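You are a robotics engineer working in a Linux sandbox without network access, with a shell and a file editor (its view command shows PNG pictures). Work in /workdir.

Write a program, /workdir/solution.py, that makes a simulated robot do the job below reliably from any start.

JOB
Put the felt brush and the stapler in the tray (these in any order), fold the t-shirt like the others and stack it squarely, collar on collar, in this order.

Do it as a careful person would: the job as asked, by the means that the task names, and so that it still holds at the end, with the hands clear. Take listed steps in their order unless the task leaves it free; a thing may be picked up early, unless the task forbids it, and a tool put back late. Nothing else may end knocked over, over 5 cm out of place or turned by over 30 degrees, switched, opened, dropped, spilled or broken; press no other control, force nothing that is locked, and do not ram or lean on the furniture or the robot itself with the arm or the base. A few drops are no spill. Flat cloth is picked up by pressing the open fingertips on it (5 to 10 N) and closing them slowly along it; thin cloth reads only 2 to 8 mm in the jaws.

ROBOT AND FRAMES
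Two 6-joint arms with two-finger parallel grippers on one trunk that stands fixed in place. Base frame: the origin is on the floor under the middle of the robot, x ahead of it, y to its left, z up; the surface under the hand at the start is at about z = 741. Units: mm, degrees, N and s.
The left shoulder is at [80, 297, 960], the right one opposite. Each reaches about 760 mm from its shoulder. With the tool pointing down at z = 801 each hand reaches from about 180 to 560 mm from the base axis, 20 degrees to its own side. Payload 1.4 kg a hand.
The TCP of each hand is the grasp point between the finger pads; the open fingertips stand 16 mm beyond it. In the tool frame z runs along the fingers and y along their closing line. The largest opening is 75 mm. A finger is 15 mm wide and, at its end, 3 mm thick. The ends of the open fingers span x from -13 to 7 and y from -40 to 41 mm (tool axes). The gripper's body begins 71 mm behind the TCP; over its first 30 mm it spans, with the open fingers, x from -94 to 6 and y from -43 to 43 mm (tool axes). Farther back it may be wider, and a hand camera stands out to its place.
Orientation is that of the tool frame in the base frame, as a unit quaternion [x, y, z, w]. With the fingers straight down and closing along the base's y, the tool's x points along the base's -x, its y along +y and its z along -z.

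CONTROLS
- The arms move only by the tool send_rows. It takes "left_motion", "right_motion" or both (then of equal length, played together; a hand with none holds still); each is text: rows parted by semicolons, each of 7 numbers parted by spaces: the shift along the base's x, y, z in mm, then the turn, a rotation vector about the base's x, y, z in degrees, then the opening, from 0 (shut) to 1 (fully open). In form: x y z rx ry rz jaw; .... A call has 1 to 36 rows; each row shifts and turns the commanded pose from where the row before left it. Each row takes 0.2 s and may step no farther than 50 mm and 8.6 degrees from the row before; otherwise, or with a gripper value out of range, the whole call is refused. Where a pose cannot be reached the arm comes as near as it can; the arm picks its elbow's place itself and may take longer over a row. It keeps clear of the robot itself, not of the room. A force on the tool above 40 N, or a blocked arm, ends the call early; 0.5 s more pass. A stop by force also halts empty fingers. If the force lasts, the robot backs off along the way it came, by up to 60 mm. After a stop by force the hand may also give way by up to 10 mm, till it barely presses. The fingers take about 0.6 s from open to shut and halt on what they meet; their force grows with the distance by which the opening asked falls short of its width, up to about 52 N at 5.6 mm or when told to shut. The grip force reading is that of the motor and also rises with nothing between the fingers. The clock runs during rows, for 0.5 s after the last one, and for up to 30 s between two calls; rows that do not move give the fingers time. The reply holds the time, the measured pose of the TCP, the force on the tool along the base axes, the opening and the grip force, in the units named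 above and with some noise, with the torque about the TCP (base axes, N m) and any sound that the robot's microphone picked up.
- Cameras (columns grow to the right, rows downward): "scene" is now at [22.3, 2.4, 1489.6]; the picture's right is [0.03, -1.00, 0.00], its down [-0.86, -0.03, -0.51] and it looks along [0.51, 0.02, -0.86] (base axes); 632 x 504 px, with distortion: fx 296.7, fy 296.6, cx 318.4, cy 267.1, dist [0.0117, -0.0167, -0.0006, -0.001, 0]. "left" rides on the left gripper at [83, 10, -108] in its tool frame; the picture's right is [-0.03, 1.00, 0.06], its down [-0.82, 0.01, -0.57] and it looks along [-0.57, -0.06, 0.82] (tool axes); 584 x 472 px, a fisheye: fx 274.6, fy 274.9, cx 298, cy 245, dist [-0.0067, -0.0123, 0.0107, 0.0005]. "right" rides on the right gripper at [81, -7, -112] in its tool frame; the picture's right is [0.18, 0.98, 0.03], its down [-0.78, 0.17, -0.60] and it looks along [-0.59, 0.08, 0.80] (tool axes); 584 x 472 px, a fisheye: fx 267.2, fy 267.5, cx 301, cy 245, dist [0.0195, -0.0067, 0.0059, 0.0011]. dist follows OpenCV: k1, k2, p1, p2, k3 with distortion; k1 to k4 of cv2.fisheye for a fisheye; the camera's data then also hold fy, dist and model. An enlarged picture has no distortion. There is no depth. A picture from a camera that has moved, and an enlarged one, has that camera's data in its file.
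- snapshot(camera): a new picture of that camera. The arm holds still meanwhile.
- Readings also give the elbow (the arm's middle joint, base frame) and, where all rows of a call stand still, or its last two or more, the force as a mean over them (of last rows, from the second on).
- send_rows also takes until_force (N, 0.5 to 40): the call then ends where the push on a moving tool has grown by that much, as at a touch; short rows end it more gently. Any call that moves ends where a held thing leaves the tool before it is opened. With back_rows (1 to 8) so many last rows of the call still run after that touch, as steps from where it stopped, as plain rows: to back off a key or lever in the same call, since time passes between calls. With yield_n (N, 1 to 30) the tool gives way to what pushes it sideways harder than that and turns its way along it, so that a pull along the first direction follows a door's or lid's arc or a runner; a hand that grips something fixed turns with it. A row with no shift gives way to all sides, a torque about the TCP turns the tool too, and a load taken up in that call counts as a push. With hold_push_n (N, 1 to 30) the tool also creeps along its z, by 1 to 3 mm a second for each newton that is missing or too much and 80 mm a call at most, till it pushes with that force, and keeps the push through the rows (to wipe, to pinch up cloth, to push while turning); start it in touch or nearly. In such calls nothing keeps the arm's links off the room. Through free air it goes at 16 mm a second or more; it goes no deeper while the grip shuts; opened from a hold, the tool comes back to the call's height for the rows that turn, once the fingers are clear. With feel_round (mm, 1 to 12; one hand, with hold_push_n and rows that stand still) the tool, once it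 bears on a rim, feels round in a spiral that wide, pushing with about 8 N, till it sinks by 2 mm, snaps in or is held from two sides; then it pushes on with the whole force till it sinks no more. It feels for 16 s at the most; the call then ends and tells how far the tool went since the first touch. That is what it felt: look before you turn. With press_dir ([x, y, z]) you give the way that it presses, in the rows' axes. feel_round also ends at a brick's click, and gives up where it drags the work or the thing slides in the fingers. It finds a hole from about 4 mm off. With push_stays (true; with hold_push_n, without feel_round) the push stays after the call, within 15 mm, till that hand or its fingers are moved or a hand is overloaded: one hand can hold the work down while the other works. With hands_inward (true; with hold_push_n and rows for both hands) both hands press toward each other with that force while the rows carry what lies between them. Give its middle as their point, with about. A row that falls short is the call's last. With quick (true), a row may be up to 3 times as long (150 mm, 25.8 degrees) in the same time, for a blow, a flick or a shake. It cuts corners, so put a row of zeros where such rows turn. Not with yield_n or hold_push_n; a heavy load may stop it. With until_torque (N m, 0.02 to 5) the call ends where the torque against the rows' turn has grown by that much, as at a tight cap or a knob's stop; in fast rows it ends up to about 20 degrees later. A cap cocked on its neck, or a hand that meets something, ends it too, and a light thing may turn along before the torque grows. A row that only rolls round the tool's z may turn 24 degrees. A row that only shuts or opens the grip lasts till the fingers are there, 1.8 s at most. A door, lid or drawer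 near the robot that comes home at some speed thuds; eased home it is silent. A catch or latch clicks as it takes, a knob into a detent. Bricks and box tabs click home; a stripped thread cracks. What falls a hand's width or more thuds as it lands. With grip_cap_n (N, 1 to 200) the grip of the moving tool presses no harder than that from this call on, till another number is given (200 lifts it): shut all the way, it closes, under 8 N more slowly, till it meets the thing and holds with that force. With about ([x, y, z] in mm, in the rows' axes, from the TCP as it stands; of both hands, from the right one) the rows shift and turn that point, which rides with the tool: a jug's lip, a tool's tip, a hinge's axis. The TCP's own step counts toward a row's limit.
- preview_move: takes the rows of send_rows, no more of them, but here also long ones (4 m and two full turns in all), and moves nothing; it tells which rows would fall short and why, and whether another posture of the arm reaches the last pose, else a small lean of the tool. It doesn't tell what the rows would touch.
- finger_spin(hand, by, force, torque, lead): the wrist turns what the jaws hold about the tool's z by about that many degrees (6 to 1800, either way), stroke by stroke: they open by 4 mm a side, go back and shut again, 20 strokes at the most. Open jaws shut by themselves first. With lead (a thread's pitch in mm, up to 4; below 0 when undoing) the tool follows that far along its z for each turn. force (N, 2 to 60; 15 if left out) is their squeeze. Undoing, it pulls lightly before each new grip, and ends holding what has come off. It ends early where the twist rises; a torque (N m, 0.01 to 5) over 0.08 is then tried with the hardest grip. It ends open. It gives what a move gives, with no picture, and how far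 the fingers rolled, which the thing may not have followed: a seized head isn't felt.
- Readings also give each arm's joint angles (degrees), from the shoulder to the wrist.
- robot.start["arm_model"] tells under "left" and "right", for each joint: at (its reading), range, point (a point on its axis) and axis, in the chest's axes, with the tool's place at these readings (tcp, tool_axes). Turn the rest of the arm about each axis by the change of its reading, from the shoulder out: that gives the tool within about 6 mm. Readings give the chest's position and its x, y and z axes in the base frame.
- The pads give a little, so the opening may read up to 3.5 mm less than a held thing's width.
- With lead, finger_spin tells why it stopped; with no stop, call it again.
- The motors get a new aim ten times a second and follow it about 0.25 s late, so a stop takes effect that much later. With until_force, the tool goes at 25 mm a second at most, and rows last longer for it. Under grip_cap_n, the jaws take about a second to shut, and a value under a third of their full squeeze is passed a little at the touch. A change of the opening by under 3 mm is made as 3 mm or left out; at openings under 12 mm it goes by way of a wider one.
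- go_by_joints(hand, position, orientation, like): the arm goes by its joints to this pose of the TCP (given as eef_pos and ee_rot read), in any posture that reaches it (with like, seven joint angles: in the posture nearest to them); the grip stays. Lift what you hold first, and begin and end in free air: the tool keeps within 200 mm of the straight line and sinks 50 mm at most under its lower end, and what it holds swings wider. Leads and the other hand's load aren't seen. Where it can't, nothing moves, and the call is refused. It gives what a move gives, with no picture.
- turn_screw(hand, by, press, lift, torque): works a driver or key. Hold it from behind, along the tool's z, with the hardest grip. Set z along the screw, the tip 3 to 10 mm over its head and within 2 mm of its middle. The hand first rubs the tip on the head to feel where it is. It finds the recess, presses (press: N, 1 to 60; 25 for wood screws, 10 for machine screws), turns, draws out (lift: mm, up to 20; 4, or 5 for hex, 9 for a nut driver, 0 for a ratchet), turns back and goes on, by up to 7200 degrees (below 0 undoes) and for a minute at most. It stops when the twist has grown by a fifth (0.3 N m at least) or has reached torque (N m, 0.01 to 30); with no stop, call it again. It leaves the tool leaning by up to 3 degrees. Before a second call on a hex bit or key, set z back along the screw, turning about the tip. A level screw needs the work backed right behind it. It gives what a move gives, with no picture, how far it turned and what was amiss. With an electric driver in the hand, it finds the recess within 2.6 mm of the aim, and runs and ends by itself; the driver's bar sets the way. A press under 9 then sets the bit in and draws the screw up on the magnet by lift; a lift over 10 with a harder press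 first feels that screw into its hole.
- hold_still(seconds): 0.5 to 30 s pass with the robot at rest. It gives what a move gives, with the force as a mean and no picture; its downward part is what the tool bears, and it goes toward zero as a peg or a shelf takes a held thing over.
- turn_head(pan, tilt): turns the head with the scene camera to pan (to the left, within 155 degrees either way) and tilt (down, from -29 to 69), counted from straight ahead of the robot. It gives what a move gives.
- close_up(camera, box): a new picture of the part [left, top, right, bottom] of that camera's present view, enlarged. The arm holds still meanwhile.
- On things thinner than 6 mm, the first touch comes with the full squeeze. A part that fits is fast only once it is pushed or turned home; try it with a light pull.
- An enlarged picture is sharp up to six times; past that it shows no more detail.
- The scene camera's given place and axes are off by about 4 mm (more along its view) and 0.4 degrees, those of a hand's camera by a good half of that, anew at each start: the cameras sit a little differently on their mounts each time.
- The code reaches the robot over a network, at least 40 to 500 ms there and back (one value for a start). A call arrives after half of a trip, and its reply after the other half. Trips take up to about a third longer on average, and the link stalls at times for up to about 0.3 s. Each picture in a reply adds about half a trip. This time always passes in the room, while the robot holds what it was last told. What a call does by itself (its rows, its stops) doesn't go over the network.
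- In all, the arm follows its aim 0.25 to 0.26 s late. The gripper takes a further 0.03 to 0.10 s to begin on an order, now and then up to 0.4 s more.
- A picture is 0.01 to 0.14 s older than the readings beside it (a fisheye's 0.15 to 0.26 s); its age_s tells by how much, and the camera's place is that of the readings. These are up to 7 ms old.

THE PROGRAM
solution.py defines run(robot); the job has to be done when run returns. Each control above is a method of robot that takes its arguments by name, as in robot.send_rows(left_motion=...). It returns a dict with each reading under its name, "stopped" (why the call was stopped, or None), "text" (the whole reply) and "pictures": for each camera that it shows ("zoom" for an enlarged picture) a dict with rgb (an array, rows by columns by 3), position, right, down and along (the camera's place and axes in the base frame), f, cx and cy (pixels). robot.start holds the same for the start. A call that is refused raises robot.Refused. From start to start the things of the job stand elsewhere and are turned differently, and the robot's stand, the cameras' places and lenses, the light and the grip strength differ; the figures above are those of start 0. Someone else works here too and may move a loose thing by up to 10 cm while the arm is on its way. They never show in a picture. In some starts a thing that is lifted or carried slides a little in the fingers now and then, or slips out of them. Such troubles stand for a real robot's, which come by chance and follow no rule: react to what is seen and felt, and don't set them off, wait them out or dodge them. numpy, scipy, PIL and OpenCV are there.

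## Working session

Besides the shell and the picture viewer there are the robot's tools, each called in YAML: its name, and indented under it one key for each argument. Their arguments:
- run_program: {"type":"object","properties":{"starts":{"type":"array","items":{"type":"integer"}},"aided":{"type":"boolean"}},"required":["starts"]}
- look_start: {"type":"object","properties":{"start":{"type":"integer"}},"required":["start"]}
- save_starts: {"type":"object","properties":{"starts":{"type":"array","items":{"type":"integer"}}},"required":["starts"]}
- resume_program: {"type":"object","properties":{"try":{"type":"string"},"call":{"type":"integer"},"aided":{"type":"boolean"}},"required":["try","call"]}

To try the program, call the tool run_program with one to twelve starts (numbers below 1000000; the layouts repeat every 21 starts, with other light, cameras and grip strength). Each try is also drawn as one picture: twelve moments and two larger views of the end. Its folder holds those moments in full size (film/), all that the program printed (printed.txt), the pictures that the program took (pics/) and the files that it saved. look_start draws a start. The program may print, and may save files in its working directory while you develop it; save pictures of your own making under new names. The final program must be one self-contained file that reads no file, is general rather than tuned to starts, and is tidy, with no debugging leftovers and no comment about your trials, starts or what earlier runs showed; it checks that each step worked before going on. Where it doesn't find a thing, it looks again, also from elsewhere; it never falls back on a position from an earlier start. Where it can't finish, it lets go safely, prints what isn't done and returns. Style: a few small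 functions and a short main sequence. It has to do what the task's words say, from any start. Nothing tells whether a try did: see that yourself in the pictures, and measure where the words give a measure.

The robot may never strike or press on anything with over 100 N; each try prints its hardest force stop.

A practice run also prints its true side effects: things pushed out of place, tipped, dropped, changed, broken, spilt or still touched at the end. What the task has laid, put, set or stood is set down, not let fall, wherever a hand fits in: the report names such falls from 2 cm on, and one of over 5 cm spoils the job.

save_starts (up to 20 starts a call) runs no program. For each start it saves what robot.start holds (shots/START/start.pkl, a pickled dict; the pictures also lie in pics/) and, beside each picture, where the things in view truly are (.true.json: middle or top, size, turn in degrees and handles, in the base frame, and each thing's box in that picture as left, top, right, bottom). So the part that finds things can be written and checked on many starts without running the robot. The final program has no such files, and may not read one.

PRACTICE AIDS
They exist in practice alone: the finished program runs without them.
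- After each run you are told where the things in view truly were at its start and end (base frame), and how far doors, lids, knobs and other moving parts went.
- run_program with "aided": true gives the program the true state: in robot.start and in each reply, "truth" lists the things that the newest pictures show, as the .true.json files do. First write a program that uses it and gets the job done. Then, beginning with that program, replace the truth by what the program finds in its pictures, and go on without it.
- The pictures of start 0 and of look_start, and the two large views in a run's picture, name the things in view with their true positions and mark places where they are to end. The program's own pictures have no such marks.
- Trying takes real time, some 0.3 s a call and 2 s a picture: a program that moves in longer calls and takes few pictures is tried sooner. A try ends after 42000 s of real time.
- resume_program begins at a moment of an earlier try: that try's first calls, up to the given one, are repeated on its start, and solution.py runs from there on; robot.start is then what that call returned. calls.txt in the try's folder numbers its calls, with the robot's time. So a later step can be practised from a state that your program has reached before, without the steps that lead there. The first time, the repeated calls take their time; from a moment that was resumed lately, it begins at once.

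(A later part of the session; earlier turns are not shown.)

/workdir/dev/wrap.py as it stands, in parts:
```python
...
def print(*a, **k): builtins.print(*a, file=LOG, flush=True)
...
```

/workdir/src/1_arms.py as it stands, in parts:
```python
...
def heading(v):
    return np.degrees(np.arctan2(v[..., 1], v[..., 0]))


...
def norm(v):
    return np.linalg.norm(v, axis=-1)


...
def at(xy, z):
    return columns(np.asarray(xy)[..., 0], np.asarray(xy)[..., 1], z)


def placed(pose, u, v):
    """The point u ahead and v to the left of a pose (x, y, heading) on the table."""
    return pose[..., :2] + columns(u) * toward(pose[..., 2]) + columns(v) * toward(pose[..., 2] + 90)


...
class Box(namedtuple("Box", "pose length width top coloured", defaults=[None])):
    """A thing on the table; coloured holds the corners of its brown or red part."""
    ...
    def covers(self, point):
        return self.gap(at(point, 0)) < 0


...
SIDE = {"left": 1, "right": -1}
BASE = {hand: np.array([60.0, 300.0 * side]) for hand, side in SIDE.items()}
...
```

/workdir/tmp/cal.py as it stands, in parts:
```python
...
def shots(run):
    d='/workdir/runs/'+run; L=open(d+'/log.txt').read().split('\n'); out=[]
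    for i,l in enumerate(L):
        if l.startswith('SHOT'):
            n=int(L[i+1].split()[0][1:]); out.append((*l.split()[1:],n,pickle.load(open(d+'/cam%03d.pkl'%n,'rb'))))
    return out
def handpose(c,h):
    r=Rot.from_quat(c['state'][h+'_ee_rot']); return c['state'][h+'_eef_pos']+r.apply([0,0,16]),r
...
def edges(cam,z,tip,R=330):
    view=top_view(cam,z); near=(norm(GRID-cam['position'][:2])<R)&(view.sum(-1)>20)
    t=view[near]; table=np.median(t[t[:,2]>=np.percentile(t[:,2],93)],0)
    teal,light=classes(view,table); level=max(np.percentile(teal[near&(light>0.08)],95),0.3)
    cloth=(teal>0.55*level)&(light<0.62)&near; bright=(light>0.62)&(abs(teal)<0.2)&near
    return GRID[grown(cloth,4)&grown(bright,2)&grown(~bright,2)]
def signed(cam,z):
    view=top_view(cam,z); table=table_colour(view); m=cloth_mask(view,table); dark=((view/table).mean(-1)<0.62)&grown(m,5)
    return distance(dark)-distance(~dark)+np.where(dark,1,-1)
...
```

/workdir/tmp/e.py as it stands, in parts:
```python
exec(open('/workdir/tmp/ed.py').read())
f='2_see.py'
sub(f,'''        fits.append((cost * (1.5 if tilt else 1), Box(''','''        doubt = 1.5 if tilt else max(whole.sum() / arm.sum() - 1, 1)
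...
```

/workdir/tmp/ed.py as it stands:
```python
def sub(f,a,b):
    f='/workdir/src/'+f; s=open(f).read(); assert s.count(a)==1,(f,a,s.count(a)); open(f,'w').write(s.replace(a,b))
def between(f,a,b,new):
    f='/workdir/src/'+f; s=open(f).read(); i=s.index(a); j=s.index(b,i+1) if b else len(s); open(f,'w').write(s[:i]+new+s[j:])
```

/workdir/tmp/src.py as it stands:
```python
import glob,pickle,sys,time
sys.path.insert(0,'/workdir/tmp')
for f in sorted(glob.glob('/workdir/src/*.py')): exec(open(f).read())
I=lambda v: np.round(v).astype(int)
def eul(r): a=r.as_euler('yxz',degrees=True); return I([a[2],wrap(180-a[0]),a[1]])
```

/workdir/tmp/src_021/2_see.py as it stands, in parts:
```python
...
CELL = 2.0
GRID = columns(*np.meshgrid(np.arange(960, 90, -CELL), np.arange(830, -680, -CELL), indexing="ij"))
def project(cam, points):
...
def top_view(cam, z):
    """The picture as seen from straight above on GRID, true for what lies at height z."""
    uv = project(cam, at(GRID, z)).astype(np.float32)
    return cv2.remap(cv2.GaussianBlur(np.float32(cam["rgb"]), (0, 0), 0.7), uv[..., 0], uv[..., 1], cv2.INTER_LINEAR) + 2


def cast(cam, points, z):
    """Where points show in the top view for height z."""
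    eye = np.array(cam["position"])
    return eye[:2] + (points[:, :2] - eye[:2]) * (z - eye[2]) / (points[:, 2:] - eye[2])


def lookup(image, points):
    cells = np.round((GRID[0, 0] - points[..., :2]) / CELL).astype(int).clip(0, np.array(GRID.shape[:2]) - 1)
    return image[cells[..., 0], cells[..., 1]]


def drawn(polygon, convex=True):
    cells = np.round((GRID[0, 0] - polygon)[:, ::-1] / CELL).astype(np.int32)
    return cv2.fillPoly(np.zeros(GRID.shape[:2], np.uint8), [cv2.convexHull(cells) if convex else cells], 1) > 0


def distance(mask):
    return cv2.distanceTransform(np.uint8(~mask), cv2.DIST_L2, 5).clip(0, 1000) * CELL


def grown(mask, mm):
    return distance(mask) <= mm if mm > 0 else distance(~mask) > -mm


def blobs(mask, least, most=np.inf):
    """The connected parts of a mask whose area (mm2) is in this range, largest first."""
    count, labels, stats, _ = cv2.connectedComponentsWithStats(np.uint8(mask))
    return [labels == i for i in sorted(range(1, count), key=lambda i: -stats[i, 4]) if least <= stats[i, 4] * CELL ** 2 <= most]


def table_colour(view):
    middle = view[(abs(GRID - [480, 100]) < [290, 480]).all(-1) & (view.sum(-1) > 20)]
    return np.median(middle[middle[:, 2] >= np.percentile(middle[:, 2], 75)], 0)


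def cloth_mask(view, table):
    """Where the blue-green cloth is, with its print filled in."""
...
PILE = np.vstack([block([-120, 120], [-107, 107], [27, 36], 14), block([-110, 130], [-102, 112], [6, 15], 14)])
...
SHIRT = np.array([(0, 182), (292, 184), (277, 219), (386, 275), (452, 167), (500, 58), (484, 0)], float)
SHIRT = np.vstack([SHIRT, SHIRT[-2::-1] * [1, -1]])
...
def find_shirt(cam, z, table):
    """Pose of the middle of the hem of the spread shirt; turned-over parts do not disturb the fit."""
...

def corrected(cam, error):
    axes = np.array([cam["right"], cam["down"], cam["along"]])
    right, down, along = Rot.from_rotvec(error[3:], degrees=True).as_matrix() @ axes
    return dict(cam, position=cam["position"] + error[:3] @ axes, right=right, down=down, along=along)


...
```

```bash
cd /workdir && cat >> tmp/cal.py <<'E'
AM=pickle.load(open('/workdir/shots/0/start.pkl','rb'))['arm_model']; JJ=[0,1,3,4,5,6]
def fk(h,q):
    m=AM[h]; R=Rot.identity(); t=np.zeros(3)
    for j in JJ:
        r=Rot.from_rotvec(np.array(m['axis'][j])*(q[j]-m['at'][j]),degrees=True); o=np.array(m['point'][j])+[0,0,960]
        t=t+R.apply(o-r.apply(o)); R=R*r
    return R,t
def errT(h,q,d):
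    dq=np.zeros(7); dq[JJ]=d; R0,t0=fk(h,q); R1,t1=fk(h,q+dq); R=R1*R0.inv(); return R,t1-R.apply(t0)
def load(s):
    S=shots('023_start%d'%s); ref=S[0][3]; z=min(c[2] for c in [t for t in ref['truth'] if t['name']=='t-shirt'][0]['own_corners'])+1
    depth=signed(ref,z).astype(float); hem=find_shirt(ref,z-4,table_colour(top_view(ref,z))); m=drawn(placed(hem,*SHIRT.T),False)
    flat=~grown((abs(depth)<3)&(distance(m)+distance(~m)>9)&~Box(at(placed(hem,338,0),hem[2]),100,150,9999).covers(GRID),25)
    obs=[]
    for t,h,n,c in S[1:21]:
        tip,rot=handpose(c,h); P=edges(c,z,tip)
        if len(P)>50: obs.append(dict(t=t,h=h,tip=tip,rot=rot,q=np.array(c['state'][h+'_joint angles']),P=at(P[::max(len(P)//200,1)],z),eye=np.array(c['position'])))
    return z,depth,flat,obs,S
def resid(o,z,depth,flat,R,t):
    s=cast({'position':R.apply(o['eye'])+t},R.apply(o['P'])+t,z)
    return ndimage.map_coordinates(depth,((GRID[0,0]-s)/CELL).T,order=1,mode='nearest'),s
E
python3 - <<'E'
exec(open('/workdir/tmp/cal.py').read())
out={}
for s in (243,218,189,198,191,300):
    z,depth,flat,obs,S=load(s)
    for h in SIDE:
        O=[o for o in obs if o['h']==h]
        for o in O: o['w']=np.ones(len(o['P']))
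        def T(o,x): R,t=errT(h,o['q'],x[:6]); return R,t+x[6:9]
        mis=lambda x:np.hstack([resid(o,z,depth,flat,*T(o,x))[0]*o['w'] for o in O]+[x*3])
        x=np.zeros(9)
        for f in (12,4,1.5,1.5):
            x=optimize.least_squares(mis,x,loss='cauchy',f_scale=f).x
            for o in O: o['w']=lookup(flat,resid(o,z,depth,flat,*T(o,x))[1])*1.
        dev=[]
        for o in O:
            R,t=T(o,x)
            def m2(y): r=Rot.from_rotvec(y[3:],degrees=True); return np.hstack([resid(o,z,depth,flat,r*R,r.apply(t-o['tip'])+o['tip']+y[:3])[0]*o['w'],y*[.3,.3,.3,1,1,1]])
            y=optimize.least_squares(m2,np.zeros(6),loss='soft_l1',f_scale=1).x; dev.append('%.1f/%d,%d'%(np.median(abs(m2(np.zeros(6))[:-6][o['w']>0])) if o['w'].any() else -1,*Rot.from_euler('z',-heading(o['tip'][:2]-BASE[h]),degrees=True).apply(y[:3])[:2]))
        print(s,h[0],np.round(x,1),*dev); out[s,h]=x
pickle.dump(out,open('/workdir/tmp/cal.pkl','wb'))
E
```

```text
243 l [-0.7  0.9  0.8  0.  -1.8 -0.1 -0.3 -4.   7.8] 1.0/-4,-3 1.0/-1,-1 1.4/1,-7 1.0/-3,-2 1.0/-1,-2 2.7/0,0 0.9/-4,-6 1.1/0,0 1.2/2,4 1.9/0,1
243 r [-1.3  3.4 -5.1 10.5 -0.  -0.7  9.6 -7.1  0.1] 0.9/-3,0 2.2/-4,-2 2.4/0,-23 0.9/0,-3 2.0/-4,3 1.0/1,0 1.0/-3,-1 1.2/0,-2 1.3/5,-2 1.0/-3,0
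218 l [-0.7 -0.7 -0.1 -2.3 -0.6  1.5 -5.6  2.  -3.9] 1.3/0,-2 1.5/1,-3 1.0/0,-2 1.6/0,2 0.7/0,0 1.7/-14,8 1.7/0,-4 1.7/-5,-1 1.5/-4,9 0.9/0,0
218 r [  1.1   1.6  -3.7   7.3   1.2  -2.2  30.2  -9.  -11.4] 1.5/0,1 0.8/1,0 1.6/-2,0 1.1/1,1 2.0/-11,4 0.9/-4,6 1.2/-1,0 1.0/0,3 1.0/3,1 1.7/-1,0
189 l [ 0.9  2.6 -4.   6.7  2.7 -0.9 16.3 -2.5 -0. ] 1.7/-13,-1 1.4/-4,-1 1.5/0,-4 1.4/-5,-2 1.1/6,12 3.5/-6,1 2.4/-8,-3 1.6/-7,-2 3.1/-1,-10 2.4/-5,-6
189 r [-0.8  2.2 -1.7  5.1  0.   2.1 13.3 -2.1  6.8] 1.4/-2,-2 0.9/-1,0 1.8/9,-19 1.2/0,-4 4.8/-1,13 0.9/0,0 1.1/0,-1 0.9/2,-1 1.1/1,-3 1.4/-2,-3
198 l [ 0.2  0.   1.1 -3.8  1.1  2.  -6.7 -4.2  8. ] 1.0/0,0 3.1/0,0 1.2/1,-3 1.0/-1,-1 1.4/-11,9 1.2/-2,0 0.9/0,-6 1.4/-1,-1 1.1/0,0 0.7/0,0
198 r [ 0.2  1.3  0.7  1.7  0.1 -1.7 25.2 -1.8  7.3] 2.0/-1,-1 0.8/1,0 1.2/-22,2 0.9/-2,1 1.3/-9,6 1.1/5,7 1.0/0,4 1.1/0,1 0.8/0,0 1.0/-1,0
191 l [ 0.   0.3  0.9 -2.2 -0.8 -1.9 -3.1 -1.8  5.8] 1.1/-5,-1 1.7/0,3 0.9/2,-1 1.0/0,0 1.9/-14,2 1.7/-10,6 1.2/-6,-9 2.0/-1,-1 1.0/-5,0 1.1/-2,-4
191 r [-0.9  0.1  0.4  3.   0.9 -2.7  7.4  9.1  0.1] 0.9/0,0 1.4/-3,4 1.0/0,-3 0.7/-3,8 0.8/2,0 1.0/0,-1 1.0/12,12 1.0/1,-2 1.0/0,0
300 l [-0.7 -2.3  0.4  0.8  0.1 -0.7 -6.7  1.3 -9.5] 1.5/18,6 1.7/8,-6 1.1/1,-8 1.7/0,-4 1.2/0,-2 2.4/-10,-9 1.0/28,5 1.6/-2,-3 3.0/1,-1 1.4/1,-4
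300 r [-0.3  3.6 -1.9 -0.1 -0.8 -5.5 -2.6  1.8 18.3] 1.4/-8,-5 2.0/-3,0 1.4/-9,4 0.9/-5,0 1.7/1,0 1.5/1,5 1.1/-2,-1 1.1/2,0 1.0/0,-1 2.5/-6,-5
```

```bash
cd /workdir && python3 - <<'E'
exec(open('/workdir/tmp/ed.py').read())
sub('2_see.py','def corrected(cam, error):','''def hand_error(cam, tip, layers):
    """How far off their readings the fingertips are, by where their camera sees the outline of cloth.

    The cloth is given as layers of (height, mask). The hand may be both shifted and turned.
    """
    z, eye = layers[0][0], np.array(cam["position"])
    view = top_view(cam, z)
    table = table_colour(view)
    bare = grown(grown((view / table).mean(-1) > 0.6, -6), 6)
    outline = at(GRID[bare & grown(~bare, 2) & grown(cloth_mask(view, table), 5) & (norm(GRID - (eye + tip)[:2] / 2) < RANGE)], z)
    depths = [(height, np.float64(distance(mask) - distance(~mask))) for height, mask in layers]

    def misfit(error):
        moved = tip + error[:3] + Rot.from_rotvec(error[3:], degrees=True).apply(np.vstack([eye, outline]) - tip)
        beside = [ndimage.map_coordinates(depth, (GRID[0, 0] - cast({"position": moved[0]}, moved[1:], height)).T / CELL, order=1)
                  for height, depth in depths]
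        return np.hstack([np.min(beside, 0) * 200 / norm(outline - eye), np.tile(error / [12, 12, 5, 4, 4, 3], PRIOR)])

    error = np.zeros(6)
    for scale in (8.0, 2.0):
        error = optimize.least_squares(misfit, error, loss="cauchy", f_scale=scale).x
    global DBG; DBG = error, outline, misfit(error)[:len(outline)]
    return error[:2]


RANGE, PRIOR = 250, 20


def corrected(cam, error):''')
E
cat > tmp/t_hand.py <<'E'
exec(open('/workdir/tmp/cal.py').read())
from PIL import Image, ImageDraw
CAL=pickle.load(open('/workdir/tmp/cal.pkl','rb')); num=lambda s:list(map(float,re.findall(r'-?\d+\.?\d*',s)))
for a in sys.argv[1:]: exec(a)
ims=[]
for s in (243,218,189,198,191,300):
    d='/workdir/runs/023_start%d'%s; L=open(d+'/log.txt').read().split('\n'); S=shots('023_start%d'%s)
    z=num(next(l for l in L if l.startswith('> pinch')))[0]
    hem=np.array(num([l for l in L if l.startswith('= find_shirt')][-1])[:3]); pile=np.array(num(next(l for l in L if l.startswith('> fold_onto')))[-3:])
    i=next(k for k,l in enumerate(L) if l.startswith('< fold_in_half')); c=pickle.load(open(d+'/cam%03d.pkl'%int(next(l for l in L[i:] if 'snaps' in l).split()[0][1:]),'rb'))
    v=top_view(c,z+8); half=blobs(cloth_mask(v,table_colour(v))&(GRID[...,1]<200),0)[0]
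    ref=top_view(S[0][3],z+4); flat=blobs(cloth_mask(ref,table_colour(ref)),0)[0]
    PL=[(z+p[:,2].mean(),drawn(placed(pile,*p[:,:2].T))) for p in (PILE[16:],PILE[:16])]
    for h in SIDE:
        H=[x for x in S if x[1]==h and x[0]!='cal']; o=[]
        for k,(x,lay) in enumerate(zip([H[0]]+H,([(z+4,drawn(placed(hem,*SHIRT.T),False))],[(z+4,flat)],PL,PL,[(z+4,half),(z+12,half)]))):
            c=x[3]; tip,rot=handpose(c,h); e=hand_error(c,tip,lay); R,t=errT(h,np.array(c['state'][h+'_joint angles']),CAL[s,h][:6])
            o.append('%3d %3d %3d r%.1f (%3d %3d) |'%(*DBG[0][:3],np.median(abs(DBG[2])) if len(DBG[2]) else -1,*(R.apply(tip)+t+CAL[s,h][6:]-tip)[:2]))
            if s in SHOW and k!=1:
                J=Image.fromarray(np.uint8((c['rgb']/255)**0.6*255)); D=ImageDraw.Draw(J)
                for p,r in zip(project(c,DBG[1]),DBG[2]): D.ellipse([p[0]-1,p[1]-1,p[0]+1,p[1]+1],fill='lime' if abs(r)<3 else 'red' if r>0 else 'blue')
                ims.append(J.resize((400,323)))
        print(s,h[0],*o)
if ims:
    W=Image.new('RGB',(1600,323*((len(ims)+3)//4)))
    for k,i in enumerate(ims): W.paste(i,(400*(k%4),323*(k//4)))
    W.save('/workdir/tmp/a.png')
E
python3 tmp/t_hand.py 'SHOW=[243]'
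```

```text
243 l  -5   9  -7 r1.5 ( -9  -3) |  -5   0   3 r1.1 ( -9  -3) |  17  30   2 r1.8 ( -3  -4) |  -4   4  10 r1.3 ( -4  -7) |   0   1  -5 r0.9 ( -6   0) |
243 r -10 -21   0 r2.5 ( -8 -29) | -12 -25   7 r2.0 ( -8 -29) |  10  12   0 r3.4 (  6 -39) |  11  -6  -1 r1.6 ( 12 -40) |   2  11   0 r2.6 ( -1 -23) |
218 l -30   0  -2 r1.7 (  6   2) |   1  -1   5 r1.4 (  6   2) |   8  31   3 r1.4 (  5   8) |  -7  11   8 r0.9 (  4  10) |   1  -1   1 r1.8 (  9   0) |
218 r   6 -21   1 r1.1 ( 12 -14) |  12 -13   2 r1.1 ( 12 -14) |   9  94   1 r4.2 ( 14 -19) |  15  -5  -5 r1.2 ( 18 -21) |   5   0  -1 r2.4 ( 22 -12) |
189 l   8   3 -17 r1.5 (  8   2) |   1  -4   2 r1.3 (  8   2) |   4  30   9 r2.0 (  0  -5) |  -4  10   9 r2.2 (  4  -6) |   1   4  -1 r2.0 (  3   4) |
189 r   0 -14  -2 r0.5 (  2 -16) |   6 -23  -9 r0.6 (  2 -16) | 236 273 -99 r0.0 ( 10 -20) |  28  46 -13 r3.7 ( 14 -21) |   1   7   4 r2.6 (  1 -15) |
198 l   1  -4  -4 r1.7 (  1  -4) |   1  -6   7 r1.1 (  1  -4) |   3  22   9 r1.6 (  5   0) |   0  13   5 r1.4 (  1   1) |   6 -10   1 r1.6 (  3  -6) |
198 r  -3  25   1 r1.8 (  8  -8) | -14  -9  -1 r1.2 (  8  -8) |   1   3   4 r0.0 ( 19  -9) |   5 -27   1 r1.0 ( 20 -12) |   1   0   3 r2.0 ( 12 -12) |
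191 l   8  -4 -10 r1.3 (  0  -4) |   0  -9   0 r1.2 (  0  -4) |  16  16   6 r2.1 (  1  -1) |   1   3  12 r1.7 (  0  -1) |   8  -7   1 r1.1 ( -2  -4) |
191 r   8 -10   0 r1.3 ( -2  -8) |   5 -11  -7 r1.5 ( -2  -8) | 116 115  -2 r5.4 ( 12 -10) |  -1 -21   2 r42.2 ( 15 -10) |   1  -1   2 r2.1 (  0  -8) |
300 l   9   3  -1 r0.2 ( -4   5) |   0   1   0 r1.1 ( -4   5) |   6  15   6 r1.5 (-11   6) |  -1   8   7 r1.9 ( -9   5) |   0   0  -2 r1.2 ( -2   5) |
300 r  20 -17  -3 r1.5 ( -5   0) |   6  -6  -2 r1.5 ( -5   0) |   9   7 -56 r7.3 (  3   2) | -66  49 -118 r0.2 (  2   1) |  12   4   0 r1.8 (  3   2) |
```

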